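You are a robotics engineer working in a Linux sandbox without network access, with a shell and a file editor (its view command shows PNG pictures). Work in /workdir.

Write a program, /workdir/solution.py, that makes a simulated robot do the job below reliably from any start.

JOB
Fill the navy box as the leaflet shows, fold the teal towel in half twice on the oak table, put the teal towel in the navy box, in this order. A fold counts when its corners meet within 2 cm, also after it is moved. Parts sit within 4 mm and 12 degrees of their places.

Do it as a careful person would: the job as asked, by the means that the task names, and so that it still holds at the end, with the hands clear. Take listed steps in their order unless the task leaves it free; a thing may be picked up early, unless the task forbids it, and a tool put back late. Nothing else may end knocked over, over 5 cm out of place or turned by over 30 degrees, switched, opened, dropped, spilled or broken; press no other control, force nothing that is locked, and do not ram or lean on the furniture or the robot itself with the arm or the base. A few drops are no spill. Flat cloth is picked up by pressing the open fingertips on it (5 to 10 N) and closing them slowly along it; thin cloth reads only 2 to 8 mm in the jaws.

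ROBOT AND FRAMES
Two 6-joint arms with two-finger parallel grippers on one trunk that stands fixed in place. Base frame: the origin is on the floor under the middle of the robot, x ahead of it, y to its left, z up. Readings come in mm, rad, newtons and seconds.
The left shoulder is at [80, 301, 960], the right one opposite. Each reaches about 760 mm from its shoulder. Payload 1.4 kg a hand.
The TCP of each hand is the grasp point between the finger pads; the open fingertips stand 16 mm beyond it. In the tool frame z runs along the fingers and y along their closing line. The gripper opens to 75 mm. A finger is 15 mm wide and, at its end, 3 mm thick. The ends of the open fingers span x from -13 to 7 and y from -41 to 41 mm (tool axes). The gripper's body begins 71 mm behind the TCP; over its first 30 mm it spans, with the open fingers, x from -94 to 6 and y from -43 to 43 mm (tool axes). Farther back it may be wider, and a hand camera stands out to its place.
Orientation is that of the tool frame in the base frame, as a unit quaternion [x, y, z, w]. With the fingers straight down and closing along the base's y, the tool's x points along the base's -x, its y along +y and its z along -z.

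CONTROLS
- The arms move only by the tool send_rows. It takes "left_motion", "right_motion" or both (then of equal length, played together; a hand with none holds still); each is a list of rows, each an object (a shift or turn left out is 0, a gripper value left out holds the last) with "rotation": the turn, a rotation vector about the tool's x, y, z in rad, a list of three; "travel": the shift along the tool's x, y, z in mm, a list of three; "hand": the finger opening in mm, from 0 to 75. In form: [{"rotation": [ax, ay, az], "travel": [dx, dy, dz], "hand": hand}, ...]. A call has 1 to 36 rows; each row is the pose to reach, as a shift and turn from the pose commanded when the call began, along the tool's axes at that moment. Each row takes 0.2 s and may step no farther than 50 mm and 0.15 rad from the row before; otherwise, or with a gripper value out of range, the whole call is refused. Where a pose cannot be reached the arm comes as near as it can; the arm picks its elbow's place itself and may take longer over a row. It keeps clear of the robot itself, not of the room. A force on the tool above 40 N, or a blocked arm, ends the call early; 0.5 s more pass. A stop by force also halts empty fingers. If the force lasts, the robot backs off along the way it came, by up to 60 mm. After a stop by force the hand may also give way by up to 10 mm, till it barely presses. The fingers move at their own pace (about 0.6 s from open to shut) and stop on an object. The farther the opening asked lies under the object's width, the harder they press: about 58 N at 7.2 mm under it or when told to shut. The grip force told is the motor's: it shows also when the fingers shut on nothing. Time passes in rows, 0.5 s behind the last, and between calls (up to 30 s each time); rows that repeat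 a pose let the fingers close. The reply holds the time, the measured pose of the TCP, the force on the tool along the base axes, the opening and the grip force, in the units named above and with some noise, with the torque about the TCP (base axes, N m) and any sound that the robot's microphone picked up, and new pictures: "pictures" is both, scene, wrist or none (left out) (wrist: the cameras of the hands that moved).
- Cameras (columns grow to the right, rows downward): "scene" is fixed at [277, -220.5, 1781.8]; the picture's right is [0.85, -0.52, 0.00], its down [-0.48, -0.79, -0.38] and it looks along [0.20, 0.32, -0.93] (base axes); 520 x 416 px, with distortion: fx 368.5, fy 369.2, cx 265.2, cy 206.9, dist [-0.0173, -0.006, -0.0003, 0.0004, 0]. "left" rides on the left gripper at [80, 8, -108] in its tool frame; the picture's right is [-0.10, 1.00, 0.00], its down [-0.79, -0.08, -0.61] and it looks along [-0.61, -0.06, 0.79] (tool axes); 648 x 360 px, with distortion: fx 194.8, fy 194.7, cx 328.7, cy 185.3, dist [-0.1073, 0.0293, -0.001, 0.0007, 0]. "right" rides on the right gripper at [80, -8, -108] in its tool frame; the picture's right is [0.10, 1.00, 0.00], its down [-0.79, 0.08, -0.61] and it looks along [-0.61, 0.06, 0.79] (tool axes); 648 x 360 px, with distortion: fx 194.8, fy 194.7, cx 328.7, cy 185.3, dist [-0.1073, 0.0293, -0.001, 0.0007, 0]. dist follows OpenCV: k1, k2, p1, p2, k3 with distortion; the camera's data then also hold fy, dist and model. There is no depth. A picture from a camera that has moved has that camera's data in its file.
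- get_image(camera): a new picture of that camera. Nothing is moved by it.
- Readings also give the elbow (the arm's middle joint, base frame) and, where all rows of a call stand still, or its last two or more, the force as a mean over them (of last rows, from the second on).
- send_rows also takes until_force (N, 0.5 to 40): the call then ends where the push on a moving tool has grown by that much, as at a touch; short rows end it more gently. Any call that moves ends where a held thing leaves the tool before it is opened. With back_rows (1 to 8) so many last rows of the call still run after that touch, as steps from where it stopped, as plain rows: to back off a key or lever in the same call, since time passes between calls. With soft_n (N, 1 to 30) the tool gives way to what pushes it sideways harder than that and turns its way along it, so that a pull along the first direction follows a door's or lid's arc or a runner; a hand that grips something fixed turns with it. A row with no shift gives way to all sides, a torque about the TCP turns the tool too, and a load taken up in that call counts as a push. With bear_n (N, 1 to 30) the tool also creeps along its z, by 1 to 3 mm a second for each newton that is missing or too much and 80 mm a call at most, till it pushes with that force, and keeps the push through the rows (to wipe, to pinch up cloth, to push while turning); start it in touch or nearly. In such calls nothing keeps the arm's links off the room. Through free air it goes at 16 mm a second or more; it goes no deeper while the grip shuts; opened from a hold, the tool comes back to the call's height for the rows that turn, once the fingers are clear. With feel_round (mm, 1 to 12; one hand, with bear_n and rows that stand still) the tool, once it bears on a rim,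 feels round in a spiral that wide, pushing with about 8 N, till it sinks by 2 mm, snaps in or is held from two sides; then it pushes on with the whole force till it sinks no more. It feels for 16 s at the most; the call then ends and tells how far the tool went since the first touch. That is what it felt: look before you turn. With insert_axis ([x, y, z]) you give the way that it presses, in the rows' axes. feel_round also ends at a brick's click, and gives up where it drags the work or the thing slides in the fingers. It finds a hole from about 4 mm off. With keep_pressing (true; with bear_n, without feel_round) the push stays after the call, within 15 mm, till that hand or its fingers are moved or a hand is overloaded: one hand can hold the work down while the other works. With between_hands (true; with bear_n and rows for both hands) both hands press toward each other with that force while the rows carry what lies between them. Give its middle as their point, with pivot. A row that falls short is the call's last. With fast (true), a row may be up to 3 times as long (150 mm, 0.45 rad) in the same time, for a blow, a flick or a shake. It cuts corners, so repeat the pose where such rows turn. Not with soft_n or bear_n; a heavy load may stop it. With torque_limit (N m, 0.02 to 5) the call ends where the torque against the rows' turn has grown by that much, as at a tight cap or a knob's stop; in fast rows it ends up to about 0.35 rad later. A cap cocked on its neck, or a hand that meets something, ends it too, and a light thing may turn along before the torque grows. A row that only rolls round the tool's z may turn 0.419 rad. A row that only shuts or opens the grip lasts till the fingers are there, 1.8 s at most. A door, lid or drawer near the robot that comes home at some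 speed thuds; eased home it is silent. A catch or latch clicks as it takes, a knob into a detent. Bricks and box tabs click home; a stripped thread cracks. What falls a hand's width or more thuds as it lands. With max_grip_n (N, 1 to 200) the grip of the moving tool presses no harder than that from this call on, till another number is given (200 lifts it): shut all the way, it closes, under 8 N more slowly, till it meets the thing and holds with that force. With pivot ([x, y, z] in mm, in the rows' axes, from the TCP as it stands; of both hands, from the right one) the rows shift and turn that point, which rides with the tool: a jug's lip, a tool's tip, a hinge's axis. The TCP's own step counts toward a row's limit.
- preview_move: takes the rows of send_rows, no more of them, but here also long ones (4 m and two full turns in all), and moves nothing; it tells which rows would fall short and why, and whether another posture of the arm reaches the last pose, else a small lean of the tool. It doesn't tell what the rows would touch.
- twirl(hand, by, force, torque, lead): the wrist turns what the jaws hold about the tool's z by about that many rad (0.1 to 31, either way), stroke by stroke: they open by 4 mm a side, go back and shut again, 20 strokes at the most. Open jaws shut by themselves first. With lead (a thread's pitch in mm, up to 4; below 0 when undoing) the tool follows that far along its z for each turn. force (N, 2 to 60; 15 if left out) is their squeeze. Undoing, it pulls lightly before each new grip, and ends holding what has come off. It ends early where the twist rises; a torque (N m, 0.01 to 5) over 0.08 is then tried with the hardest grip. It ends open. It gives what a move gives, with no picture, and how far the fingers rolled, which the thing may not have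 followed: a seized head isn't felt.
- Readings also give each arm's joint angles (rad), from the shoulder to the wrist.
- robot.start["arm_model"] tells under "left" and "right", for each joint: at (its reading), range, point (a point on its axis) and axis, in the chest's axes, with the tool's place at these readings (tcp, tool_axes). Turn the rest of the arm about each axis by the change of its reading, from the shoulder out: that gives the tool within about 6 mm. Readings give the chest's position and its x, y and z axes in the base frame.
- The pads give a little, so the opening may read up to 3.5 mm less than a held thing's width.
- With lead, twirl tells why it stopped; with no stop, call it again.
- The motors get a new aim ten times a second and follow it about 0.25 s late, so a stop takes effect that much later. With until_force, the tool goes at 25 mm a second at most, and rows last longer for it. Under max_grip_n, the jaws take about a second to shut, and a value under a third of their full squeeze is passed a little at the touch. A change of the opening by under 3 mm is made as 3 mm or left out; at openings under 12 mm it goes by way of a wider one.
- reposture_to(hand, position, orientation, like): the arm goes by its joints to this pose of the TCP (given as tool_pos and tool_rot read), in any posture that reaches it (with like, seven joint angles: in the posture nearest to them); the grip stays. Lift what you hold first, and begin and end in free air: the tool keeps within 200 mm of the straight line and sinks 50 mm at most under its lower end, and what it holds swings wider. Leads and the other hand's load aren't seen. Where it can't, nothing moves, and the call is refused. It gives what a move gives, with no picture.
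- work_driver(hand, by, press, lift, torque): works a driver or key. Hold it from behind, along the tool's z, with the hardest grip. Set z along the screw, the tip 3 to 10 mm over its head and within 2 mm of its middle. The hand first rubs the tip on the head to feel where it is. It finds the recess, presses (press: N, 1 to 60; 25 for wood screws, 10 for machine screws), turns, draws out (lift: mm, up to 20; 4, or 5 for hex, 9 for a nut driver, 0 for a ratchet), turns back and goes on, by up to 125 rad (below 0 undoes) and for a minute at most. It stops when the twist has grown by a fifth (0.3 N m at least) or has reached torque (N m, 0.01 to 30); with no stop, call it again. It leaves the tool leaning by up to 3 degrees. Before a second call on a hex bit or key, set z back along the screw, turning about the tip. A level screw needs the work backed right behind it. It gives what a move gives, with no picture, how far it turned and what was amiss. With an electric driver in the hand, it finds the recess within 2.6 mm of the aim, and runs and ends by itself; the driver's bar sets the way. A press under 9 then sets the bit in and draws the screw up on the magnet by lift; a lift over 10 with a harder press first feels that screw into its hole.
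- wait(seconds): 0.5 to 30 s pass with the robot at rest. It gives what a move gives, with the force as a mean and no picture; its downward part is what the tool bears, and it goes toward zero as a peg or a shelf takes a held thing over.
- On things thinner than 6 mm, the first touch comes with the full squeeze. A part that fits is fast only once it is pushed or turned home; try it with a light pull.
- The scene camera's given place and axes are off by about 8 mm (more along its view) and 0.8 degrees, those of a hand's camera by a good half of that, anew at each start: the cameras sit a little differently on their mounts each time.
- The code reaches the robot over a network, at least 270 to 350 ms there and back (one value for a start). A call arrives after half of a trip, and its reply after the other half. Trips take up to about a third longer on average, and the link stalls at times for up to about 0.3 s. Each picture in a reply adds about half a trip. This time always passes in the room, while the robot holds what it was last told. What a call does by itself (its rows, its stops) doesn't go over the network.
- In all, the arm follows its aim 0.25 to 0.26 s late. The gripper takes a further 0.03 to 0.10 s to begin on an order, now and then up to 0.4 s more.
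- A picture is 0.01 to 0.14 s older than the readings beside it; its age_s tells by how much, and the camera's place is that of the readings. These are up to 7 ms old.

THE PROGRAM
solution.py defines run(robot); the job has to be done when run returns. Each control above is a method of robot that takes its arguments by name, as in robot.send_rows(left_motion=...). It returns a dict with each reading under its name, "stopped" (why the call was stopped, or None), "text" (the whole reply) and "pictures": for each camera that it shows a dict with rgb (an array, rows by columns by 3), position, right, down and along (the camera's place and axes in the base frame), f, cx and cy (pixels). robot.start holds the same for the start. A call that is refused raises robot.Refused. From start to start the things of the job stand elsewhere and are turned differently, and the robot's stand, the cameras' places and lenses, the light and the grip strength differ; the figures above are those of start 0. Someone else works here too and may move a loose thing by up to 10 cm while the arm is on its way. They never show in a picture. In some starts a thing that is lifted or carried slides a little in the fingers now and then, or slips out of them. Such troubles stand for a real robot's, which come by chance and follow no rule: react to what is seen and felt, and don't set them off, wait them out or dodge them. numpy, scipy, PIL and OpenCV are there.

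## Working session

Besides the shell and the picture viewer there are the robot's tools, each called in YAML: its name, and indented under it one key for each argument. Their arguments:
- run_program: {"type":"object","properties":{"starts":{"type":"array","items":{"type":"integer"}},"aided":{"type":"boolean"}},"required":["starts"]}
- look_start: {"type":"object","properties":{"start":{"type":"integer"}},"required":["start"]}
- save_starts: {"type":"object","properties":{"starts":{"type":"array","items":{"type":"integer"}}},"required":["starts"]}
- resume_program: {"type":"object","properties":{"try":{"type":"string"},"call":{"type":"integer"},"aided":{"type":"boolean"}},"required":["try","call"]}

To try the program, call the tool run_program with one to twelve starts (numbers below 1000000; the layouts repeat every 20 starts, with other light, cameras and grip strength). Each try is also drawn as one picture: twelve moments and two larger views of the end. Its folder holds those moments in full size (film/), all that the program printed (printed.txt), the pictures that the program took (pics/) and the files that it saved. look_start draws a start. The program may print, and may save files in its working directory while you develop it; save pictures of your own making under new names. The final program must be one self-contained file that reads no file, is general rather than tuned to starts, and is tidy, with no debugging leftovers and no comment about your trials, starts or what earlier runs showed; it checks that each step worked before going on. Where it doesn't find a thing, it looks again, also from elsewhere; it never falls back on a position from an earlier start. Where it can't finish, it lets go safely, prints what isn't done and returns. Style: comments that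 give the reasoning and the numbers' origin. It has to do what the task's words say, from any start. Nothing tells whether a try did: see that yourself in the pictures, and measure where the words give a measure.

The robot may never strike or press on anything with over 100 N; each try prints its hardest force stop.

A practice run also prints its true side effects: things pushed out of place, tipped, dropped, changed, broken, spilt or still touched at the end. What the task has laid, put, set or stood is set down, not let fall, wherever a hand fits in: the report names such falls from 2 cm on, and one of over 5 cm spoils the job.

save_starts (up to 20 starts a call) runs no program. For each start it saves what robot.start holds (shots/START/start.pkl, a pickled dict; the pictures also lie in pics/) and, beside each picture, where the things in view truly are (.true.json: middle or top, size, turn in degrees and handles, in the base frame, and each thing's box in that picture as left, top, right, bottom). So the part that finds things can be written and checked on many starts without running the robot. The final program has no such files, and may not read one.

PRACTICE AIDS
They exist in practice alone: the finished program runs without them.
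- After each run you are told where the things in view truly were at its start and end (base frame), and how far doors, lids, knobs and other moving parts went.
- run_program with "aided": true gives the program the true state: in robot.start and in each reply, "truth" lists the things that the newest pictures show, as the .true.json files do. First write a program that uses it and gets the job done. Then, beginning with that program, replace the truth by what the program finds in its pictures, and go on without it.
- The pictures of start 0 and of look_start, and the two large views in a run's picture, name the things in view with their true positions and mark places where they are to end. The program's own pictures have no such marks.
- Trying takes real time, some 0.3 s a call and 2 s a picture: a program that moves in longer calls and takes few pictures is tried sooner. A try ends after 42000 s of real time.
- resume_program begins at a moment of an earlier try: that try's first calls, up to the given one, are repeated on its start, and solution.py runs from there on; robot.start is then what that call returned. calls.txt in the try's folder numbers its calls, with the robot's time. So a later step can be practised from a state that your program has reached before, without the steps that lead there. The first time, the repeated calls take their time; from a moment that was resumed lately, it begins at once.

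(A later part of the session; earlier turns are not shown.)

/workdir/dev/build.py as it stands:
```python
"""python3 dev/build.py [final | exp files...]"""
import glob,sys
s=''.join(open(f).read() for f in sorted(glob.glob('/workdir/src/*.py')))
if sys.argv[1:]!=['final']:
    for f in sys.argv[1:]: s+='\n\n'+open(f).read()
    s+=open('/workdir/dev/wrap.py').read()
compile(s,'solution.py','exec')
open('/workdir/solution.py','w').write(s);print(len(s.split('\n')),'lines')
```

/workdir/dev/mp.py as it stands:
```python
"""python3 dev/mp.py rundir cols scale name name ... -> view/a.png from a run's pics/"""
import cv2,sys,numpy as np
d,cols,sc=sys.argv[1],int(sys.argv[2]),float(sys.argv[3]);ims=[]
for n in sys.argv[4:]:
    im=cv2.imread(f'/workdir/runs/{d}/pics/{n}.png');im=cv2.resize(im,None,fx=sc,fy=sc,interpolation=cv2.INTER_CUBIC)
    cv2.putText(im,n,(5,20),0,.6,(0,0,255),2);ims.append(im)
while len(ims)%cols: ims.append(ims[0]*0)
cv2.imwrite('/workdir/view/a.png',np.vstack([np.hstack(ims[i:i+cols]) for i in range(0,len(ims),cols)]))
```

```bash
cd /workdir && cat src/75_cloth.py; cat src/00_head.py
```

```text
# ---------------------------------------------------------------- seeing and holding cloth

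class Lost(Exception):
    """The towel is not where it was thought to be, or no longer in the fingers."""


def rim_of_cloth(inner, outer):
    """Green less 0.9 of red is zero on wood, lit or shaded, so shadows make no edge."""
    step = (inner - outer) @ [-0.9, 1.0, 0.0]
    return step * 2, is_teal(inner) & ~is_teal(outer) & ~is_pale(outer) & (step > 10)


def with_stripes(teal, cells):
    """A map of teal cells, with the towel's white stripes filled in up to so many cells wide."""
    return cv2.morphologyEx(np.uint8(teal), cv2.MORPH_CLOSE, np.ones((cells + 1, cells + 1), np.uint8)) > 0


def cloth_outline(view):
    """The smallest oblong round the cloth in a picture: its pose, with x away from the robot,
    and its size. None if there is too little. The less it covers, the thicker it must lie."""
    layers = 2
    for _ in range(2):
        teal = is_teal(view.colours(view.project(TABLE_MAP + UP * LAYER * min(layers, 4))))
        patches = ndimage.label(with_stripes(ndimage.binary_opening(teal, np.ones((3, 3))), 6))[0]
        cells = TABLE_MAP[patches == np.bincount(patches[patches > 0], minlength=1).argmax()]
        layers = TOWEL_SIZE.prod() / (len(cells) * CELL ** 2)
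        if not 0.7 < layers < 12:
            return None
    middle, size, degrees = cv2.minAreaRect(np.float32(cells[:, :2]))
    quarters = round(degrees / 90)
    size = np.array(size)[::-1 if quarters % 2 else 1] + CELL / 2
    return Pose([*middle, TABLE_Z], about_z(math.radians(degrees - 90 * quarters))), size


def cloth_corner(view, frame, corner, reach):
    """A corner of the towel's outline, or None. It is sought within reach of `corner`, which is
    given in a frame that has the towel round its origin."""
    signs = np.sign(corner[:2])
    # Roughly, it is where cloth fills a square and bare strips lie beyond two of its sides.
    offsets, at = (grid(size, 2.0).reshape(size + 1, -1, 3) for size in (reach + 40, 40))
    offsets = offsets * [*signs, 1]
    points = frame @ (corner + offsets)
    pixels = view.project(points)
    shown, cloth = view.inside(pixels) & ~view.behind_hand(points), with_stripes(is_teal(view.colours(pixels)), 12)
    shares = np.array([cv2.filter2D(np.float32(layer & shown), -1, np.float32(area / area.sum()))[20:-20, 20:-20]
                       for layer, area in ((cloth, within(at, -13, (26, 26))),
                                           (~cloth, within(at, (4, -20), (8, 40))),
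                                           (~cloth, within(at, (-20, 9), (40, 18))))])
    score = shares.sum(0) * (shares.min(0) > 0.6)
    if score.max() < 2.3:
        return None
    rough = corner + offsets[20:-20, 20:-20].reshape(-1, 3)[score.argmax()]

    def draw(values):
        """The two edges up to 6 cm from the corner; values are its shift and their turns."""
        tip = rough + [values[0], values[1], 0]
        edges = []
        for axis, angle in enumerate(values[2:]):
            along, out = (about_z(angle)[:, k] * signs[k] for k in (axis, 1 - axis))
            edges.append(Outline.line(tip - along * 6, tip - along * 60, 24, out))
        return Outline.joined(edges).placed(frame).drawn(view)

    fit = fit_edges(view, draw, [4, 4, 0.08, 0.08], rim_of_cloth, (8, 4, 2))
    return frame @ (rough + [fit.values[0], fit.values[1], 0])


def bend_offset(view, corner, depth):
    """How far left of its near right corner (a pose) the stack's bend runs at this depth.
    A stripe may lie right on the bend, so all that is bluer than the table beside it is cloth."""
    sideways = np.arange(25.0, -50.0, -1.0)
    points = corner @ np.array([[(x, y, 0) for y in sideways] for x in np.arange(-24, 25, 4) + depth])
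    pixels = view.project(points)
    red, _, blue = channels(view.colours(pixels) + 4)
    shown = view.inside(pixels) & ~view.behind_hand(points)
    if not shown[:, -20:].any():
        return 0.0
    bare = blue / red < 1.12 * np.median((blue / red)[:, -20:][shown[:, -20:]])  # stripes: 1.3 times
    ends = [sideways[k] for line, k in enumerate((bare | ~shown).argmax(1)) if shown[line, k] and bare[line, k]]
    return float(np.median(ends)) if ends else 0.0


def between(left, right):
    """The level pose midway between two points, with its y toward the left one."""
    return Pose((left + right) / 2, about_z(math.atan2(right[0] - left[0], left[1] - right[1])))


def through(poses):
    """A path through these poses."""
    def path(share):
        k = min(int(share * (len(poses) - 1)), len(poses) - 2)
        return poses[k].blend(poses[k + 1], share * (len(poses) - 1) - k)
    return path


class Pinch:
    """One hand's hold on a side edge of the towel. The inner finger presses on the cloth and
    stands still, so that the rest lies as it lay, while the outer one sweeps the edge up to it.
    The hand is placed by a spot: a level pose at the inner fingertip, facing away from the robot."""

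    # By the number of layers: the opening; the bite, from the edge to the inner finger; the step
    # from that finger down to the outer one, which must be below all layers; and the steepest
    # tilt (much beyond it, the closing fingers would wedge on the table).
    # Of two layers, the upper one has to stand up between the pads: with under 30 mm of it in
    # the bite it slips out, and with over 40 mm it doubles over. A finger presses two layers down
    # to 5 mm, but the stack's springy bend only to 19 mm.
    WAYS = {1: (40.0, 36.0, 1.0, 0.07), 2: (57.0, 47.0, 5.5, 0.42), 4: (54.0, 43.0, 19.2, 0.32)}
    # How far behind the near corner: the open towel is held by its corners, the stack by its
    # middle, and the strip a third of the way in, so that neither of its corners turns under.
    DEPTHS = {1: (12.0, 26.0, 40.0), 2: (45.0,), 4: (70.0,)}

    def __init__(self, arm, inward, layers):
        self.arm, self.inward, self.layers = arm, inward, layers  # inward: 1 or -1, along the spot's y
        self.lean = self.heading = 0.0
        self.inset = None   # from the towel's near corner to the inner fingertip
        self.origin = None  # the spot where it took hold
        self.opening, self.bite, self.step, self.steepest = self.WAYS[layers]
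        self.push = 7.0 if layers == 1 else 8.0   # N; cloth is picked up with 5 to 10
        self.width = 4.0 if layers == 1 else 8.0  # the opening that is left once it holds
        # At the bend the inner finger gives way as it closes, or it would draw the top layer along.
        self.creep = 6.0 if layers == 4 else 0.0
        self.level = TABLE_Z + max(4.0, layers * LAYER / 2 + 1)

    def finger(self, opening):
        """The inner fingertip's lowest corner, in the tool's frame."""
        return np.array([6.0 if self.lean > 0.05 else -4.0, self.inward * opening / 2, 16.0])

    @property
    def tip(self):
        return self.arm.pose @ self.finger(self.width)

    def pose(self, spot, tilt=0.0, opening=None):
        """The tool's pose for a spot; a tilt lowers the outer finger."""
        R = spot.R @ about_z(self.heading) @ about_x(self.inward * tilt) @ hand_axes(0, self.lean)
        return holding(spot.p, R, self.finger(opening or self.width))

    def astride(self, spot, opening):
        """The tool's pose with the inner finger on the cloth and the outer one on the table."""
        opening = max(opening, self.width + 3)
        tilt = min(math.asin(min(self.step / opening, 1)), self.steepest)
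        return self.pose(spot.at_height(TABLE_Z + max(4, opening * math.sin(tilt) + 1)), tilt, opening)

    def spot(self, corner):
        """Where the inner finger belongs, for the pose of the towel's corner."""
        return (corner @ Pose(self.inset)).at_height(self.level)

    def plan(self, corner):
        """Choose how far behind the corner to pinch, with a lean and a heading that the arm can
        take there. Gives their cost."""
        headings = 0.0, 0.2, -0.2, 0.4, -0.4, 0.6, -0.6
        ways = itertools.product(self.DEPTHS[self.layers], np.arange(-0.6, 0.7, 0.05), headings)
        for cost, depth, self.lean, self.heading in sorted(
                (way[0] / 15 + abs(way[1] - 0.2) + 4 * abs(way[2]), *way) for way in ways):
            self.inset = np.array([depth, self.inward * self.bite * math.cos(self.heading), 0])
            spot = self.spot(corner)
            poses = self.astride(spot, self.opening), self.astride(spot, 0)
            if min(map(self.arm.slack, poses)) > REACH_MARGIN:
                return cost
        return math.inf

    def held(self):
        return 1.4 < self.arm.opening < 8 + 3 * self.layers

    def take(self, corner):
        """Come down beside the corner, press and close."""
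        arm, spot = self.arm, self.spot(corner)
        self.origin, start = spot, self.astride(spot, self.opening)
        arm.move(start.raised(42), 20)
        arm.settle(start.raised(42), 1.5, 9)
        arm.move(start.raised(-3), 10)
        for _ in range(2):
            if arm.force[2] < self.push - 1.2:
                arm.push += self.push - max(arm.force[2], 0)
                arm.play([arm.wanted] * 2)
        self.inset = (corner.inv() @ (arm.pose @ self.finger(arm.opening))) * [1, 1, 0]
        # Fingers that have stopped high stand on something else, and must not close.
        if arm.pose.p[2] < start.p[2] + 8 + self.layers:
            droop, push = arm.droop, arm.push
            # The robot stops if the cloth slips a little as it bunches up; then go on closing.
            for _ in range(3):
                openings = list(np.arange(arm.opening - 4, 3, -4)) + [0, 0]
                arm.droop, arm.push = droop, push
                poses = [self.astride(spot @ Pose([0, self.creep * (1 - opening / self.opening), 0]), opening)
                         for opening in openings]
                if arm.play([arm.row(pose.raised(-3)) for pose in poses], openings, max_grip_n=200):
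                    break
        arm.droop, arm.push = np.zeros(6), 0.0
        # One layer, doubled over, reads 4 mm; so little means that the others were missed.
        if not self.held() or self.layers > 1 and arm.opening < 4 + self.layers / 2:
            raise Lost

    def rows(self, spots):
        """Rows for spots that may be tilted about their x."""
        tilts = [math.asin(spot.R[2, 1]) for spot in spots]
        poses = [self.pose(spot @ Pose(R=about_x(-tilt)), tilt) for spot, tilt in zip(spots, tilts)]
        return [self.arm.row(self.arm.eased(pose, self.finger(self.width), 0.02)) for pose in poses]

    def release(self, *steps):
        """A track that lets go. Each step gives the opening, and how far the inner finger is by
        then to have gone outward and up."""
        arm = self.arm
        start = arm.rig.survey.tool(arm.side, arm.wanted)
        away = unit(start.R[:, 1] * [1, 1, 0]) * -self.inward
        steps = np.array([(self.width, 0, 0), *steps], float)
        openings, outs, ups = np.vstack([np.linspace(a, b, 5)[1:] for a, b in zip(steps, steps[1:])]).T
        poses = [start.shifted(away * ((opening - self.width) / 2 + out) + UP * up)
                 for opening, out, up in zip(openings, outs, ups)]
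        return [arm.row(arm.eased(pose, margin=0.0)) for pose in poses], openings

    def rise(self):
        """A track that lifts the open fingers clear."""
        arm = self.arm
        return arm.line(arm.wanted, arm.row(arm.eased(arm.pose.raised(80))), 15), None
"""Fill the golf gift box as its leaflet shows, fold the towel twice and lay it in the box.

Lengths are in mm and angles in rad, in the robot's base frame.
"""
import itertools
import math
import re
from functools import partial

import cv2
import numpy as np
from scipy import ndimage
from scipy.optimize import least_squares
from scipy.spatial.transform import Rotation
```

```bash
cd /workdir && python3 dev/build.py final && cp solution.py final_104.py && rm -rf src_104 && cp -r src src_104 && python3 -m py_compile solution.py && diff final_098.py solution.py | head -40; cat dev/judge.py | head -40
```

```text
2456 lines
2160,2163d2159
<     # Where the second fold aims, from the corner that shows. Lifting the stack into the box will
<     # shift the flap 10 mm toward the robot; a good half of that is allowed for, so that the corners
<     # meet both before and after. And the pinch has used up 7 mm of the flap's length.
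<     FLAP_LEAD = np.array([6.5, 7.0, 0.0])
2320a2317,2325
>     def flap_lead(self, pinch):
>         """How far beyond the corner that it is to meet the second fold aims."""
>         # Lifting the stack into the box will shift the flap 10 mm toward the robot, so it is to
>         # land half as far ahead. Upright fingers lay it so by themselves; leaning ones fall short.
>         ahead = 11.0 * pinch.lean
>         # Some of its length has slid back through the fingers, and their opening tells how much:
>         # 8 mm in a full hold, 2 mm in a thin one and 19 mm once a thickness has slipped out.
>         return np.array([ahead, np.interp(pinch.arm.opening, (3.8, 5.0, 5.5, 6.2), (19, 2, 2, 8)), 0])
> 
2328a2334,2335
>         # The fingertip skids along the edge as it closes, and so holds it farther from the corner.
>         inset = pinch.inset * [1, -1, 1] + (start.inv() @ pinch.tip) * [1, 0, 0]
2331c2338
<             return (Pose(corner, start.R) @ Pose(pinch.inset * [1, -1, 1] + self.FLAP_LEAD)).at_height(pinch.level)
---
>             return (Pose(corner, start.R) @ Pose(inset + self.flap_lead(pinch))).at_height(pinch.level)cat: dev/judge.py: No such file or directory
```

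run_program:
  starts: [364,365,366,367,368,369,370,371,372,373,374,375]

```text
start 364: the program ran to its end; ended at 743 s after 395 calls; force stops 0; side effects: none; picture: runs/104_start364/film.png
truly, at the start (base frame, mm): white gift ball middle [363.0, 558.0, 761.0], turned 81.0 degrees; yellow gift ball middle [232.0, 397.0, 761.0], turned -93.0 degrees; pink gift ball middle [465.0, 548.0, 761.0], turned 68.0 degrees; orange golf tee middle [297.0, 391.0, 781.0], turned -98.0 degrees; orange golf tee middle [332.0, 387.0, 781.0], turned -98.0 degrees; orange golf tee middle [368.0, 383.0, 781.0], turned -98.0 degrees; orange golf tee middle [403.0, 378.0, 781.0], turned -98.0 degrees; silver pitch repairer middle [451.0, 370.0, 782.0], turned -98.0 degrees; red ball marker middle [500.0, 364.0, 766.0], turned -98.0 degrees; teal towel middle [363.0, 115.0, 743.0], its own corners [[207.0, 303.0, 743.0], [231.0, -76.0, 743.0], [510.0, -69.0, 743.0], [485.0, 311.0, 745.0]], 100% lying open; oak table top [540.0, 100.0, 740.0], turned -90.0 degrees; navy box top [461.0, -235.0, 746.0], turned -90.0 degrees; navy box middle [400.0, -235.0, 757.0], turned -90.0 degrees; wooden stock block middle [407.0, 414.0, 751.0], turned -98.0 degrees
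truly, at the end (base frame, mm): white gift ball middle [327.0, -160.0, 777.0], turned -84.0 degrees; yellow gift ball middle [327.0, -235.0, 777.0], turned 116.0 degrees; pink gift ball middle [327.0, -310.0, 777.0], turned -101.0 degrees; orange golf tee middle [267.0, -224.0, 781.0], turned -74.0 degrees; orange golf tee middle [269.0, -193.0, 781.0], turned -128.0 degrees; orange golf tee middle [269.0, -162.0, 781.0], turned -115.0 degrees; orange golf tee middle [269.0, -131.0, 781.0], turned -105.0 degrees; silver pitch repairer middle [267.0, -268.0, 782.0], turned -90.0 degrees; red ball marker middle [267.0, -322.0, 766.0], turned -90.0 degrees; teal towel middle [464.0, -243.0, 759.0], its own corners [[398.0, -149.0, 754.0], [396.0, -156.0, 766.0], [398.0, -157.0, 772.0], [394.0, -162.0, 749.0]], 27% lying open; oak table top [540.0, 100.0, 740.0], turned -90.0 degrees; navy box top [461.0, -235.0, 746.0], turned -90.0 degrees; wooden stock block middle [408.0, 417.0, 751.0], turned -97.0 degrees; navy box middle [400.0, -235.0, 757.0], turned -90.0 degrees
Done.

start 365: the program ran to its end; ended at 726 s after 370 calls; force stops 0; side effects: none; picture: runs/104_start365/film.png
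truly, at the start (base frame, mm): white gift ball middle [637.0, 289.0, 761.0], turned -104.0 degrees; yellow gift ball middle [678.0, 412.0, 761.0], turned -31.0 degrees; pink gift ball middle [405.0, 460.0, 761.0], turned -106.0 degrees; orange golf tee middle [369.0, 295.0, 781.0], turned -90.0 degrees; orange golf tee middle [404.0, 296.0, 781.0], turned -90.0 degrees; orange golf tee middle [440.0, 296.0, 781.0], turned -90.0 degrees; orange golf tee middle [476.0, 296.0, 781.0], turned -90.0 degrees; silver pitch repairer middle [524.0, 295.0, 782.0], turned -90.0 degrees; red ball marker middle [574.0, 295.0, 766.0], turned -90.0 degrees; teal towel middle [528.0, 9.0, 743.0], its own corners [[384.0, 207.0, 743.0], [385.0, -174.0, 743.0], [663.0, -184.0, 743.0], [662.0, 197.0, 745.0]], 100% lying open; oak table top [640.0, 0.0, 740.0], turned -90.0 degrees; navy box top [561.0, -335.0, 746.0], turned -90.0 degrees; wooden stock block middle [475.0, 332.0, 751.0], turned -90.0 degrees; navy box middle [500.0, -335.0, 757.0], turned -90.0 degrees
truly, at the end (base frame, mm): white gift ball middle [427.0, -260.0, 777.0], turned 122.0 degrees; yellow gift ball middle [427.0, -335.0, 777.0], turned 179.0 degrees; pink gift ball middle [427.0, -410.0, 777.0], turned 71.0 degrees; orange golf tee middle [368.0, -326.0, 781.0], turned -140.0 degrees; orange golf tee middle [368.0, -295.0, 781.0], turned -126.0 degrees; orange golf tee middle [368.0, -263.0, 781.0], turned -118.0 degrees; orange golf tee middle [369.0, -231.0, 781.0], turned -102.0 degrees; silver pitch repairer middle [367.0, -368.0, 782.0], turned -90.0 degrees; red ball marker middle [367.0, -423.0, 766.0], turned -90.0 degrees; teal towel middle [565.0, -342.0, 759.0], its own corners [[503.0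, -247.0, 755.0], [498.0, -251.0, 765.0], [499.0, -254.0, 770.0], [500.0, -257.0, 749.0]], 26% lying open; oak table top [640.0, 0.0, 740.0], turned -90.0 degrees; navy box top [561.0, -335.0, 746.0], turned -90.0 degrees; navy box middle [500.0, -335.0, 757.0], turned -90.0 degrees; wooden stock block middle [474.0, 336.0, 751.0], turned -90.0 degrees
Done.

start 366: the program ran to its end; ended at 754 s after 376 calls; force stops 0; side effects: none; picture: runs/104_start366/film.png
truly, at the start (base frame, mm): white gift ball middle [732.0, 383.0, 761.0], turned -121.0 degrees; yellow gift ball middle [488.0, 523.0, 761.0], turned -53.0 degrees; pink gift ball middle [414.0, 453.0, 761.0], turned 97.0 degrees; orange golf tee middle [369.0, 295.0, 781.0], turned -90.0 degrees; orange golf tee middle [404.0, 296.0, 781.0], turned -90.0 degrees; orange golf tee middle [440.0, 296.0, 781.0], turned -90.0 degrees; orange golf tee middle [476.0, 296.0, 781.0], turned -90.0 degrees; silver pitch repairer middle [524.0, 295.0, 782.0], turned -90.0 degrees; red ball marker middle [574.0, 295.0, 766.0], turned -90.0 degrees; teal towel middle [514.0, 6.0, 743.0], its own corners [[382.0, 212.0, 743.0], [360.0, -168.0, 743.0], [637.0, -194.0, 743.0], [659.0, 185.0, 745.0]], 100% lying open; oak table top [640.0, 0.0, 740.0], turned -90.0 degrees; navy box top [561.0, -335.0, 746.0], turned -90.0 degrees; wooden stock block middle [475.0, 332.0, 751.0], turned -90.0 degrees; navy box middle [500.0, -335.0, 757.0], turned -90.0 degrees
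truly, at the end (base frame, mm): white gift ball middle [427.0, -260.0, 777.0], turned 107.0 degrees; yellow gift ball middle [427.0, -335.0, 777.0], turned 149.0 degrees; pink gift ball middle [427.0, -410.0, 777.0], turned -83.0 degrees; orange golf tee middle [368.0, -325.0, 781.0], turned -137.0 degrees; orange golf tee middle [368.0, -294.0, 781.0], turned -129.0 degrees; orange golf tee middle [369.0, -263.0, 781.0], turned -119.0 degrees; orange golf tee middle [368.0, -233.0, 781.0], turned -104.0 degrees; silver pitch repairer middle [368.0, -367.0, 782.0], turned -90.0 degrees; red ball marker middle [367.0, -422.0, 766.0], turned -90.0 degrees; teal towel middle [557.0, -346.0, 759.0], its own corners [[479.0, -266.0, 754.0], [477.0, -263.0, 767.0], [475.0, -271.0, 769.0], [482.0, -272.0, 749.0]], 27% lying open; oak table top [640.0, 0.0, 740.0], turned -90.0 degrees; navy box top [561.0, -335.0, 746.0], turned -90.0 degrees; navy box middle [500.0, -335.0, 757.0], turned -90.0 degrees; wooden stock block middle [473.0, 332.0, 751.0], turned -90.0 degrees
Done.

start 367: the program ran to its end; ended at 638 s after 308 calls; force stops 0; side effects: none; picture: runs/104_start367/film.png
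truly, at the start (base frame, mm): white gift ball middle [679.0, 74.0, 761.0], turned -90.0 degrees; yellow gift ball middle [656.0, -32.0, 761.0], turned 56.0 degrees; pink gift ball middle [439.0, 84.0, 761.0], turned -15.0 degrees; orange golf tee middle [280.0, -72.0, 781.0], turned -88.0 degrees; orange golf tee middle [315.0, -70.0, 781.0], turned -88.0 degrees; orange golf tee middle [351.0, -68.0, 781.0], turned -88.0 degrees; orange golf tee middle [387.0, -67.0, 781.0], turned -88.0 degrees; silver pitch repairer middle [435.0, -65.0, 782.0], turned -88.0 degrees; red ball marker middle [485.0, -63.0, 766.0], turned -88.0 degrees; teal towel middle [435.0, -338.0, 743.0], its own corners [[302.0, -132.0, 743.0], [282.0, -512.0, 743.0], [559.0, -538.0, 743.0], [580.0, -158.0, 745.0]], 100% lying open; oak table top [590.0, -350.0, 740.0], turned -90.0 degrees; navy box top [511.0, -685.0, 746.0], turned -90.0 degrees; wooden stock block middle [384.0, -30.0, 751.0], turned -88.0 degrees; navy box middle [450.0, -685.0, 757.0], turned -90.0 degrees
truly, at the end (base frame, mm): white gift ball middle [377.0, -610.0, 777.0], turned 113.0 degrees; yellow gift ball middle [377.0, -685.0, 777.0], turned 67.0 degrees; pink gift ball middle [377.0, -760.0, 777.0], turned -84.0 degrees; orange golf tee middle [317.0, -676.0, 781.0], turned -157.0 degrees; orange golf tee middle [317.0, -645.0, 781.0], turned 177.0 degrees; orange golf tee middle [317.0, -612.0, 781.0], turned -177.0 degrees; orange golf tee middle [317.0, -582.0, 781.0], turned -168.0 degrees; silver pitch repairer middle [318.0, -716.0, 782.0], turned 90.0 degrees; red ball marker middle [317.0, -771.0, 766.0], turned -90.0 degrees; teal towel middle [505.0, -700.0, 759.0], its own corners [[426.0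, -614.0, 754.0], [426.0, -618.0, 766.0], [429.0, -621.0, 773.0], [431.0, -628.0, 749.0]], 27% lying open; oak table top [590.0, -350.0, 740.0], turned -90.0 degrees; navy box top [511.0, -685.0, 746.0], turned -90.0 degrees; navy box middle [450.0, -685.0, 757.0], turned -90.0 degrees
Done.

start 368: the program ran to its end; ended at 773 s after 389 calls; force stops 0; side effects: none; picture: runs/104_start368/film.png
truly, at the start (base frame, mm): white gift ball middle [649.0, 503.0, 761.0], turned -113.0 degrees; yellow gift ball middle [612.0, 366.0, 761.0], turned -71.0 degrees; pink gift ball middle [415.0, 590.0, 761.0], turned 15.0 degrees; orange golf tee middle [315.0, 341.0, 781.0], turned -90.0 degrees; orange golf tee middle [350.0, 342.0, 781.0], turned -90.0 degrees; orange golf tee middle [386.0, 342.0, 781.0], turned -90.0 degrees; orange golf tee middle [422.0, 342.0, 781.0], turned -90.0 degrees; silver pitch repairer middle [470.0, 341.0, 782.0], turned -90.0 degrees; red ball marker middle [520.0, 341.0, 766.0], turned -90.0 degrees; teal towel middle [506.0, 89.0, 743.0], its own corners [[352.0, 279.0, 743.0], [372.0, -101.0, 743.0], [651.0, -96.0, 743.0], [630.0, 284.0, 745.0]], 100% lying open; oak table top [590.0, 50.0, 740.0], turned -90.0 degrees; navy box top [511.0, -285.0, 746.0], turned -90.0 degrees; wooden stock block middle [421.0, 379.0, 751.0], turned -90.0 degrees; navy box middle [450.0, -285.0, 757.0], turned -90.0 degrees
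truly, at the end (base frame, mm): white gift ball middle [377.0, -210.0, 777.0], turned 106.0 degrees; yellow gift ball middle [377.0, -285.0, 777.0], turned 145.0 degrees; pink gift ball middle [377.0, -360.0, 777.0], turned -176.0 degrees; orange golf tee middle [317.0, -276.0, 781.0], turned -130.0 degrees; orange golf tee middle [317.0, -243.0, 781.0], turned -120.0 degrees; silver pitch repairer middle [317.0, -317.0, 782.0], turned -90.0 degrees; red ball marker middle [318.0, -373.0, 766.0], turned -90.0 degrees; teal towel middle [506.0, -290.0, 759.0], its own corners [[430.0, -202.0, 754.0], [431.0, -205.0, 767.0], [430.0, -217.0, 773.0], [433.0, -214.0, 749.0]], 27% lying open; oak table top [590.0, 50.0, 740.0], turned -90.0 degrees; navy box top [511.0, -285.0, 746.0], turned -90.0 degrees; wooden stock block middle [421.0, 380.0, 751.0], turned -90.0 degrees; navy box middle [450.0, -285.0, 757.0], turned -90.0 degrees
Done.

start 369: the program ran to its end; ended at 738 s after 395 calls; force stops 0; side effects: none; picture: runs/104_start369/film.png
truly, at the start (base frame, mm): white gift ball middle [271.0, 455.0, 761.0], turned -138.0 degrees; yellow gift ball middle [720.0, 427.0, 761.0], turned 55.0 degrees; pink gift ball middle [629.0, 578.0, 761.0], turned 149.0 degrees; orange golf tee middle [325.0, 369.0, 781.0], turned -88.0 degrees; orange golf tee middle [360.0, 371.0, 781.0], turned -88.0 degrees; orange golf tee middle [396.0, 373.0, 781.0], turned -88.0 degrees; orange golf tee middle [432.0, 374.0, 781.0], turned -88.0 degrees; silver pitch repairer middle [480.0, 375.0, 782.0], turned -88.0 degrees; red ball marker middle [530.0, 377.0, 766.0], turned -88.0 degrees; teal towel middle [406.0, 129.0, 743.0], its own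 corners [[248.0, 315.0, 743.0], [277.0, -64.0, 743.0], [555.0, -53.0, 743.0], [526.0, 326.0, 745.0]], 100% lying open; oak table top [590.0, 100.0, 740.0], turned -90.0 degrees; navy box top [511.0, -235.0, 746.0], turned -90.0 degrees; wooden stock block middle [429.0, 411.0, 751.0], turned -88.0 degrees; navy box middle [450.0, -235.0, 757.0], turned -90.0 degrees
truly, at the end (base frame, mm): white gift ball middle [377.0, -160.0, 777.0], turned 57.0 degrees; yellow gift ball middle [377.0, -235.0, 777.0], turned -82.0 degrees; pink gift ball middle [377.0, -310.0, 777.0], turned -33.0 degrees; orange golf tee middle [319.0, -224.0, 781.0], turned -142.0 degrees; orange golf tee middle [317.0, -196.0, 781.0], turned -133.0 degrees; orange golf tee middle [319.0, -162.0, 781.0], turned -122.0 degrees; orange golf tee middle [318.0, -132.0, 781.0], turned -108.0 degrees; silver pitch repairer middle [318.0, -268.0, 782.0], turned -90.0 degrees; red ball marker middle [318.0, -323.0, 766.0], turned -90.0 degrees; teal towel middle [508.0, -244.0, 759.0], its own corners [[429.0, -162.0, 754.0], [429.0, -165.0, 766.0], [424.0, -172.0, 769.0], [429.0, -171.0, 749.0]], 28% lying open; oak table top [590.0, 100.0, 740.0], turned -90.0 degrees; navy box top [511.0, -235.0, 746.0], turned -90.0 degrees; wooden stock block middle [429.0, 414.0, 751.0], turned -88.0 degrees; navy box middle [450.0, -235.0, 757.0], turned -90.0 degrees
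Done.

start 370: the program ran to its end; ended at 688 s after 365 calls; force stops 0; side effects: none; picture: runs/104_start370/film.png
truly, at the start (base frame, mm): white gift ball middle [520.0, 449.0, 761.0], turned -154.0 degrees; yellow gift ball middle [711.0, 340.0, 761.0], turned -168.0 degrees; pink gift ball middle [628.0, 257.0, 761.0], turned -13.0 degrees; orange golf tee middle [351.0, 289.0, 781.0], turned -92.0 degrees; orange golf tee middle [387.0, 290.0, 781.0], turned -92.0 degrees; orange golf tee middle [423.0, 288.0, 781.0], turned -92.0 degrees; orange golf tee middle [459.0, 287.0, 781.0], turned -92.0 degrees; silver pitch repairer middle [506.0, 285.0, 782.0], turned -92.0 degrees; red ball marker middle [557.0, 283.0, 766.0], turned -92.0 degrees; teal towel middle [558.0, 37.0, 743.0], its own corners [[421.0, 239.0, 743.0], [409.0, -141.0, 743.0], [686.0, -160.0, 743.0], [699.0, 220.0, 745.0]], 100% lying open; oak table top [640.0, 0.0, 740.0], turned -90.0 degrees; navy box top [561.0, -335.0, 746.0], turned -90.0 degrees; wooden stock block middle [458.0, 324.0, 751.0], turned -92.0 degrees; navy box middle [500.0, -335.0, 757.0], turned -90.0 degrees
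truly, at the end (base frame, mm): white gift ball middle [427.0, -260.0, 777.0], turned 105.0 degrees; yellow gift ball middle [427.0, -335.0, 777.0], turned -170.0 degrees; pink gift ball middle [427.0, -410.0, 777.0], turned -68.0 degrees; orange golf tee middle [368.0, -325.0, 781.0], turned -160.0 degrees; orange golf tee middle [369.0, -295.0, 781.0], turned -147.0 degrees; orange golf tee middle [369.0, -264.0, 781.0], turned -136.0 degrees; orange golf tee middle [369.0, -231.0, 781.0], turned -129.0 degrees; silver pitch repairer middle [367.0, -367.0, 782.0], turned -90.0 degrees; red ball marker middle [367.0, -421.0, 766.0], turned -90.0 degrees; teal towel middle [566.0, -345.0, 759.0], its own corners [[500.0, -255.0, 755.0], [497.0, -255.0, 767.0], [489.0, -265.0, 770.0], [502.0, -263.0, 749.0]], 28% lying open; oak table top [640.0, 0.0, 740.0], turned -90.0 degrees; navy box top [561.0, -335.0, 746.0], turned -90.0 degrees; navy box middle [500.0, -335.0, 757.0], turned -90.0 degrees; wooden stock block middle [457.0, 326.0, 751.0], turned -92.0 degrees
Done.

start 371: the program ran to its end; ended at 714 s after 372 calls; force stops 0; side effects: none; picture: runs/104_start371/film.png
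truly, at the start (base frame, mm): white gift ball middle [678.0, 444.0, 761.0], turned 19.0 degrees; yellow gift ball middle [605.0, 315.0, 761.0], turned 119.0 degrees; pink gift ball middle [340.0, 525.0, 761.0], turned 150.0 degrees; orange golf tee middle [319.0, 345.0, 781.0], turned -90.0 degrees; orange golf tee middle [354.0, 346.0, 781.0], turned -90.0 degrees; orange golf tee middle [390.0, 346.0, 781.0], turned -90.0 degrees; orange golf tee middle [426.0, 346.0, 781.0], turned -90.0 degrees; silver pitch repairer middle [474.0, 345.0, 782.0], turned -90.0 degrees; red ball marker middle [524.0, 345.0, 766.0], turned -90.0 degrees; teal towel middle [451.0, 53.0, 743.0], its own corners [[308.0, 251.0, 743.0], [307.0, -129.0, 743.0], [585.0, -140.0, 743.0], [586.0, 240.0, 745.0]], 100% lying open; oak table top [590.0, 50.0, 740.0], turned -90.0 degrees; navy box top [511.0, -285.0, 746.0], turned -90.0 degrees; wooden stock block middle [425.0, 382.0, 751.0], turned -90.0 degrees; navy box middle [450.0, -285.0, 757.0], turned -90.0 degrees
truly, at the end (base frame, mm): white gift ball middle [377.0, -210.0, 777.0], turned -149.0 degrees; yellow gift ball middle [377.0, -285.0, 777.0], turned -2.0 degrees; pink gift ball middle [377.0, -360.0, 777.0], turned -48.0 degrees; orange golf tee middle [318.0, -275.0, 781.0], turned -129.0 degrees; orange golf tee middle [318.0, -244.0, 781.0], turned -118.0 degrees; orange golf tee middle [318.0, -212.0, 781.0], turned -109.0 degrees; orange golf tee middle [319.0, -181.0, 781.0], turned -101.0 degrees; silver pitch repairer middle [318.0, -317.0, 782.0], turned -90.0 degrees; red ball marker middle [318.0, -371.0, 766.0], turned -90.0 degrees; teal towel middle [516.0, -294.0, 759.0], its own corners [[451.0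, -201.0, 754.0], [450.0, -203.0, 766.0], [443.0, -210.0, 770.0], [451.0, -213.0, 749.0]], 27% lying open; oak table top [590.0, 50.0, 740.0], turned -90.0 degrees; navy box top [511.0, -285.0, 746.0], turned -90.0 degrees; wooden stock block middle [425.0, 385.0, 751.0], turned -90.0 degrees; navy box middle [450.0, -285.0, 757.0], turned -90.0 degrees
Done.

start 372: the program ran to its end; ended at 717 s after 383 calls; force stops 0; side effects: none; picture: runs/104_start372/film.png
truly, at the start (base frame, mm): white gift ball middle [381.0, 582.0, 761.0], turned -11.0 degrees; yellow gift ball middle [665.0, 368.0, 761.0], turned -10.0 degrees; pink gift ball middle [597.0, 580.0, 761.0], turned -14.0 degrees; orange golf tee middle [309.0, 384.0, 781.0], turned -95.0 degrees; orange golf tee middle [345.0, 382.0, 781.0], turned -95.0 degrees; orange golf tee middle [381.0, 379.0, 781.0], turned -95.0 degrees; orange golf tee middle [416.0, 376.0, 781.0], turned -95.0 degrees; silver pitch repairer middle [464.0, 371.0, 782.0], turned -95.0 degrees; red ball marker middle [514.0, 367.0, 766.0], turned -95.0 degrees; teal towel middle [470.0, 98.0, 743.0], its own corners [[326.0, 296.0, 743.0], [327.0, -85.0, 743.0], [605.0, -95.0, 743.0], [604.0, 286.0, 745.0]], 100% lying open; oak table top [590.0, 100.0, 740.0], turned -90.0 degrees; navy box top [511.0, -235.0, 746.0], turned -90.0 degrees; wooden stock block middle [418.0, 413.0, 751.0], turned -95.0 degrees; navy box middle [450.0, -235.0, 757.0], turned -90.0 degrees
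truly, at the end (base frame, mm): white gift ball middle [377.0, -160.0, 777.0], turned 178.0 degrees; yellow gift ball middle [377.0, -235.0, 777.0], turned -160.0 degrees; pink gift ball middle [377.0, -310.0, 777.0], turned 162.0 degrees; orange golf tee middle [319.0, -224.0, 781.0], turned -125.0 degrees; orange golf tee middle [319.0, -193.0, 781.0], turned -112.0 degrees; orange golf tee middle [319.0, -162.0, 781.0], turned -105.0 degrees; orange golf tee middle [318.0, -131.0, 781.0], turned -97.0 degrees; silver pitch repairer middle [318.0, -267.0, 782.0], turned -90.0 degrees; red ball marker middle [318.0, -323.0, 766.0], turned -90.0 degrees; teal towel middle [508.0, -244.0, 759.0], its own corners [[441.0, -153.0, 755.0], [435.0, -157.0, 766.0], [435.0, -162.0, 772.0], [445.0, -159.0, 749.0]], 28% lying open; oak table top [590.0, 100.0, 740.0], turned -90.0 degrees; navy box top [511.0, -235.0, 746.0], turned -90.0 degrees; wooden stock block middle [420.0, 414.0, 751.0], turned -95.0 degrees; navy box middle [450.0, -235.0, 757.0], turned -90.0 degrees
Done.

start 373: the program ran to its end; ended at 712 s after 360 calls; force stops 0; side effects: none; picture: runs/104_start373/film.png
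truly, at the start (base frame, mm): white gift ball middle [630.0, 428.0, 761.0], turned -135.0 degrees; yellow gift ball middle [341.0, 489.0, 761.0], turned 105.0 degrees; pink gift ball middle [379.0, 405.0, 773.0], turned -93.0 degrees; orange golf tee middle [344.0, 337.0, 781.0], turned -93.0 degrees; orange golf tee middle [379.0, 336.0, 781.0], turned -93.0 degrees; orange golf tee middle [415.0, 334.0, 781.0], turned -93.0 degrees; orange golf tee middle [451.0, 332.0, 781.0], turned -93.0 degrees; silver pitch repairer middle [499.0, 329.0, 782.0], turned -93.0 degrees; red ball marker middle [549.0, 326.0, 766.0], turned -93.0 degrees; teal towel middle [563.0, 71.0, 743.0], its own corners [[404.0, 256.0, 743.0], [435.0, -123.0, 743.0], [713.0, -110.0, 743.0], [682.0, 269.0, 745.0]], 100% lying open; oak table top [640.0, 50.0, 740.0], turned -90.0 degrees; navy box top [561.0, -285.0, 746.0], turned -90.0 degrees; wooden stock block middle [452.0, 369.0, 751.0], turned -93.0 degrees; navy box middle [500.0, -285.0, 757.0], turned -90.0 degrees
truly, at the end (base frame, mm): white gift ball middle [427.0, -210.0, 777.0], turned -141.0 degrees; yellow gift ball middle [427.0, -285.0, 777.0], turned 54.0 degrees; pink gift ball middle [427.0, -360.0, 777.0], turned -163.0 degrees; orange golf tee middle [367.0, -275.0, 781.0], turned -154.0 degrees; orange golf tee middle [369.0, -243.0, 781.0], turned -142.0 degrees; orange golf tee middle [368.0, -214.0, 781.0], turned -132.0 degrees; orange golf tee middle [368.0, -181.0, 781.0], turned -92.0 degrees; silver pitch repairer middle [368.0, -318.0, 782.0], turned -90.0 degrees; red ball marker middle [368.0, -372.0, 766.0], turned -89.0 degrees; teal towel middle [558.0, -291.0, 759.0], its own corners [[479.0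, -212.0, 754.0], [475.0, -215.0, 766.0], [469.0, -222.0, 769.0], [481.0, -216.0, 749.0]], 28% lying open; oak table top [640.0, 50.0, 740.0], turned -90.0 degrees; navy box top [561.0, -285.0, 746.0], turned -90.0 degrees; wooden stock block middle [445.0, 370.0, 751.0], turned -93.0 degrees; navy box middle [500.0, -285.0, 757.0], turned -90.0 degrees
Done.

start 374: the program ran to its end; ended at 702 s after 388 calls; force stops 0; side effects: none; picture: runs/104_start374/film.png
truly, at the start (base frame, mm): white gift ball middle [672.0, 378.0, 761.0], turned -27.0 degrees; yellow gift ball middle [424.0, 549.0, 761.0], turned -74.0 degrees; pink gift ball middle [599.0, 331.0, 761.0], turned 121.0 degrees; orange golf tee middle [319.0, 345.0, 781.0], turned -90.0 degrees; orange golf tee middle [354.0, 346.0, 781.0], turned -90.0 degrees; orange golf tee middle [390.0, 346.0, 781.0], turned -90.0 degrees; orange golf tee middle [426.0, 346.0, 781.0], turned -90.0 degrees; silver pitch repairer middle [474.0, 345.0, 782.0], turned -90.0 degrees; red ball marker middle [524.0, 345.0, 766.0], turned -90.0 degrees; teal towel middle [508.0, 72.0, 743.0], its own corners [[360.0, 267.0, 743.0], [368.0, -114.0, 743.0], [647.0, -118.0, 743.0], [638.0, 263.0, 745.0]], 100% lying open; oak table top [590.0, 50.0, 740.0], turned -90.0 degrees; navy box top [511.0, -285.0, 746.0], turned -90.0 degrees; wooden stock block middle [425.0, 382.0, 751.0], turned -90.0 degrees; navy box middle [450.0, -285.0, 757.0], turned -90.0 degrees
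truly, at the end (base frame, mm): white gift ball middle [377.0, -210.0, 777.0], turned -169.0 degrees; yellow gift ball middle [377.0, -285.0, 777.0], turned 108.0 degrees; pink gift ball middle [377.0, -360.0, 777.0], turned -37.0 degrees; orange golf tee middle [318.0, -275.0, 781.0], turned -129.0 degrees; orange golf tee middle [318.0, -245.0, 781.0], turned -119.0 degrees; orange golf tee middle [317.0, -212.0, 781.0], turned -104.0 degrees; orange golf tee middle [319.0, -181.0, 781.0], turned -100.0 degrees; silver pitch repairer middle [317.0, -318.0, 782.0], turned -90.0 degrees; red ball marker middle [317.0, -371.0, 766.0], turned -90.0 degrees; teal towel middle [515.0, -295.0, 759.0], its own corners [[442.0, -205.0, 754.0], [439.0, -217.0, 765.0], [438.0, -218.0, 771.0], [445.0, -214.0, 749.0]], 27% lying open; oak table top [590.0, 50.0, 740.0], turned -90.0 degrees; navy box top [511.0, -285.0, 746.0], turned -90.0 degrees; wooden stock block middle [427.0, 383.0, 751.0], turned -90.0 degrees; navy box middle [450.0, -285.0, 757.0], turned -90.0 degrees
Done.

start 375: the program ran to its end; ended at 710 s after 373 calls; force stops 0; side effects: none; picture: runs/104_start375/film.png
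truly, at the start (base frame, mm): white gift ball middle [537.0, 347.0, 761.0], turned 102.0 degrees; yellow gift ball middle [559.0, 453.0, 761.0], turned 8.0 degrees; pink gift ball middle [316.0, 575.0, 761.0], turned -87.0 degrees; orange golf tee middle [269.0, 395.0, 781.0], turned -90.0 degrees; orange golf tee middle [304.0, 396.0, 781.0], turned -90.0 degrees; orange golf tee middle [340.0, 396.0, 781.0], turned -90.0 degrees; orange golf tee middle [376.0, 396.0, 781.0], turned -90.0 degrees; silver pitch repairer middle [424.0, 395.0, 782.0], turned -90.0 degrees; red ball marker middle [474.0, 395.0, 766.0], turned -90.0 degrees; teal towel middle [432.0, 142.0, 743.0], its own corners [[287.0, 339.0, 743.0], [290.0, -42.0, 743.0], [568.0, -50.0, 743.0], [565.0, 331.0, 745.0]], 100% lying open; oak table top [540.0, 100.0, 740.0], turned -90.0 degrees; navy box top [461.0, -235.0, 746.0], turned -90.0 degrees; wooden stock block middle [375.0, 432.0, 751.0], turned -90.0 degrees; navy box middle [400.0, -235.0, 757.0], turned -90.0 degrees; leaflet middle [690.0, 87.0, 873.0], turned -89.0 degrees
truly, at the end (base frame, mm): white gift ball middle [327.0, -160.0, 777.0], turned -62.0 degrees; yellow gift ball middle [327.0, -235.0, 777.0], turned -134.0 degrees; pink gift ball middle [327.0, -310.0, 777.0], turned 84.0 degrees; orange golf tee middle [269.0, -225.0, 781.0], turned -82.0 degrees; orange golf tee middle [269.0, -193.0, 781.0], turned -157.0 degrees; orange golf tee middle [268.0, -163.0, 781.0], turned -115.0 degrees; orange golf tee middle [267.0, -132.0, 781.0], turned -107.0 degrees; silver pitch repairer middle [269.0, -267.0, 782.0], turned -90.0 degrees; red ball marker middle [268.0, -323.0, 766.0], turned -90.0 degrees; teal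 towel middle [462.0, -240.0, 759.0], its own corners [[388.0, -153.0, 755.0], [391.0, -153.0, 770.0], [386.0, -166.0, 770.0], [390.0, -157.0, 749.0]], 28% lying open; oak table top [540.0, 100.0, 740.0], turned -90.0 degrees; navy box top [461.0, -235.0, 746.0], turned -90.0 degrees; wooden stock block middle [374.0, 434.0, 751.0], turned -90.0 degrees; navy box middle [400.0, -235.0, 757.0], turned -90.0 degrees
Done.
```

View /workdir/runs/104_start368/film.png

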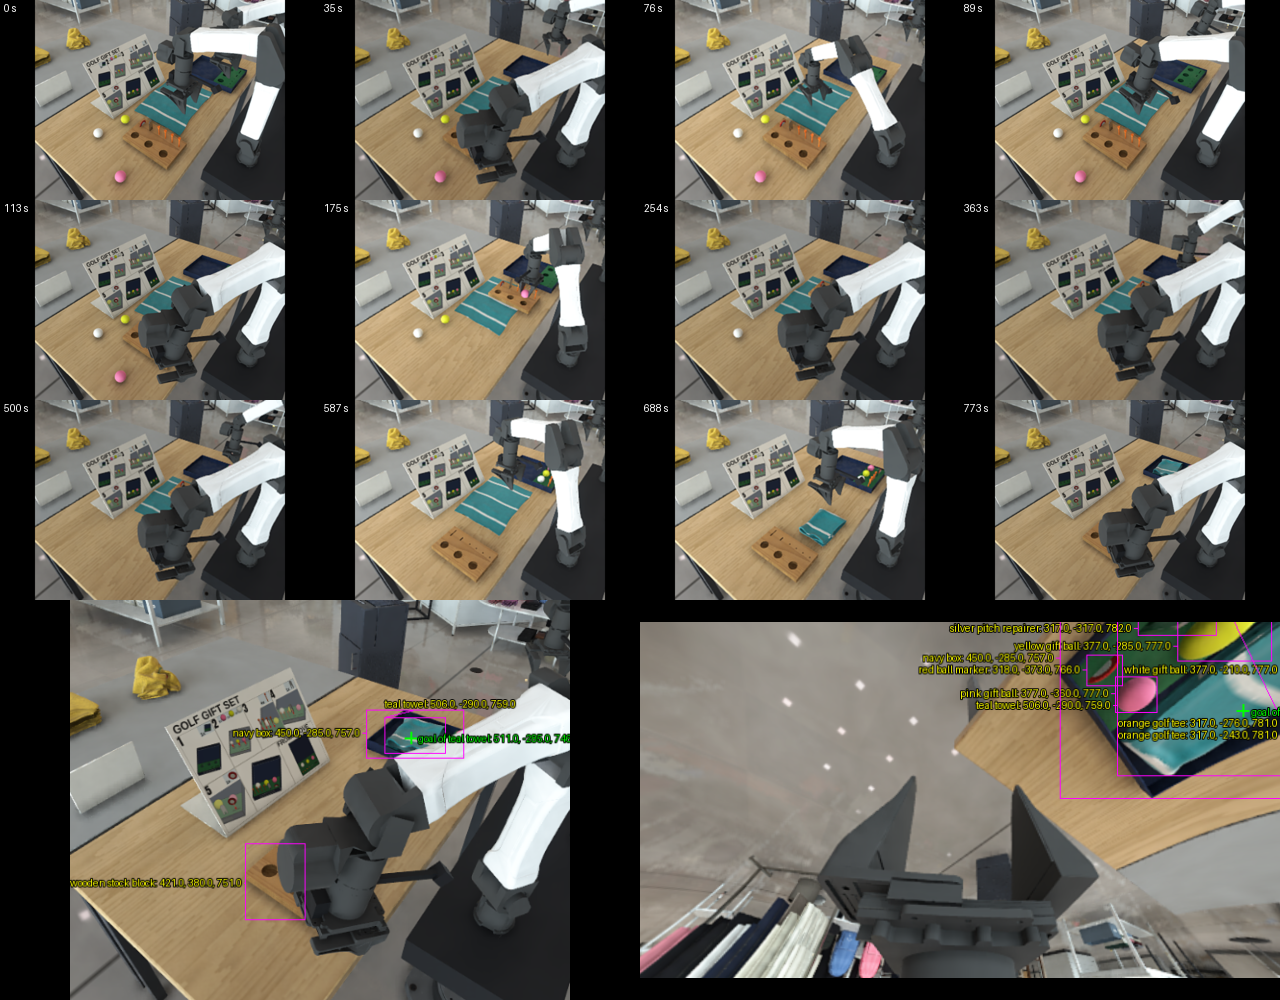

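View /workdir/runs/104_start367/film.png

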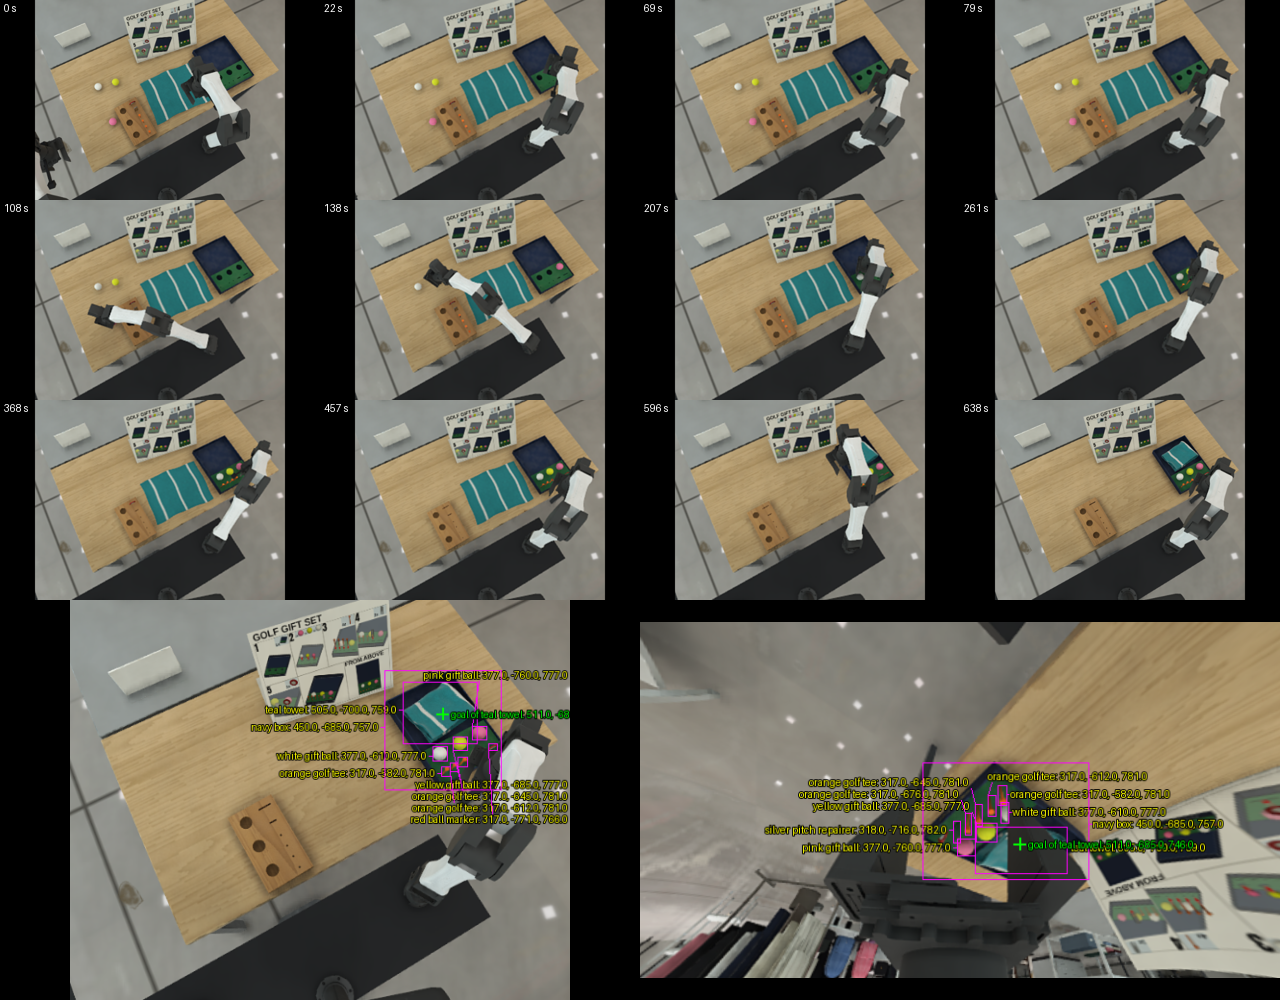

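```bash
cd /workdir && ls runs/104_start368/pics | grep png | tail -30 | tr '\n' ' '; echo; ls runs/104_start367/pics | grep png | tail -8 | tr '\n' ' '; ls runs/104_start368/film
```

```text
325_left.png 328_left.png 330_left.png 333_left.png 336_left.png 342_left.png 345_left.png 347_left.png 353_right.png 363_left.png 364_right.png 366_left.png 367_right.png 369_left.png 370_right.png 377_left.png 379_left.png 385_left.png 391_left.png 394_right.png 399_right.png 401_right.png 407_right.png 410_left.png 417_left.png 420_left.png 423_left.png 425_left.png 428_left.png 434_left.png 
325_right.png 328_left.png 335_left.png 338_left.png 340_left.png 342_left.png 344_left.png 351_left.png 00_0s.png
01_35s.png
02_76s.png
03_89s.png
04_113s.png
05_175s.png
06_254s.png
07_363s.png
08_500s.png
09_587s.png
10_688s.png
11_773s.png
```

```bash
cd /workdir && python3 dev/mp.py 104_start368 2 1.0 401_right 407_right
```

```text
(no output)
```

View /workdir/view/a.png

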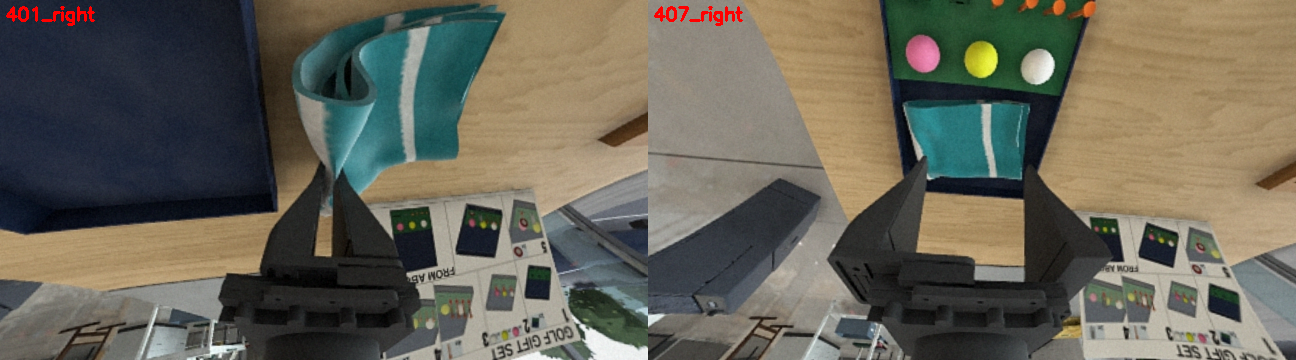

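```bash
cd /workdir; cmp solution.py final_104.py && echo same
```

```text
same
```

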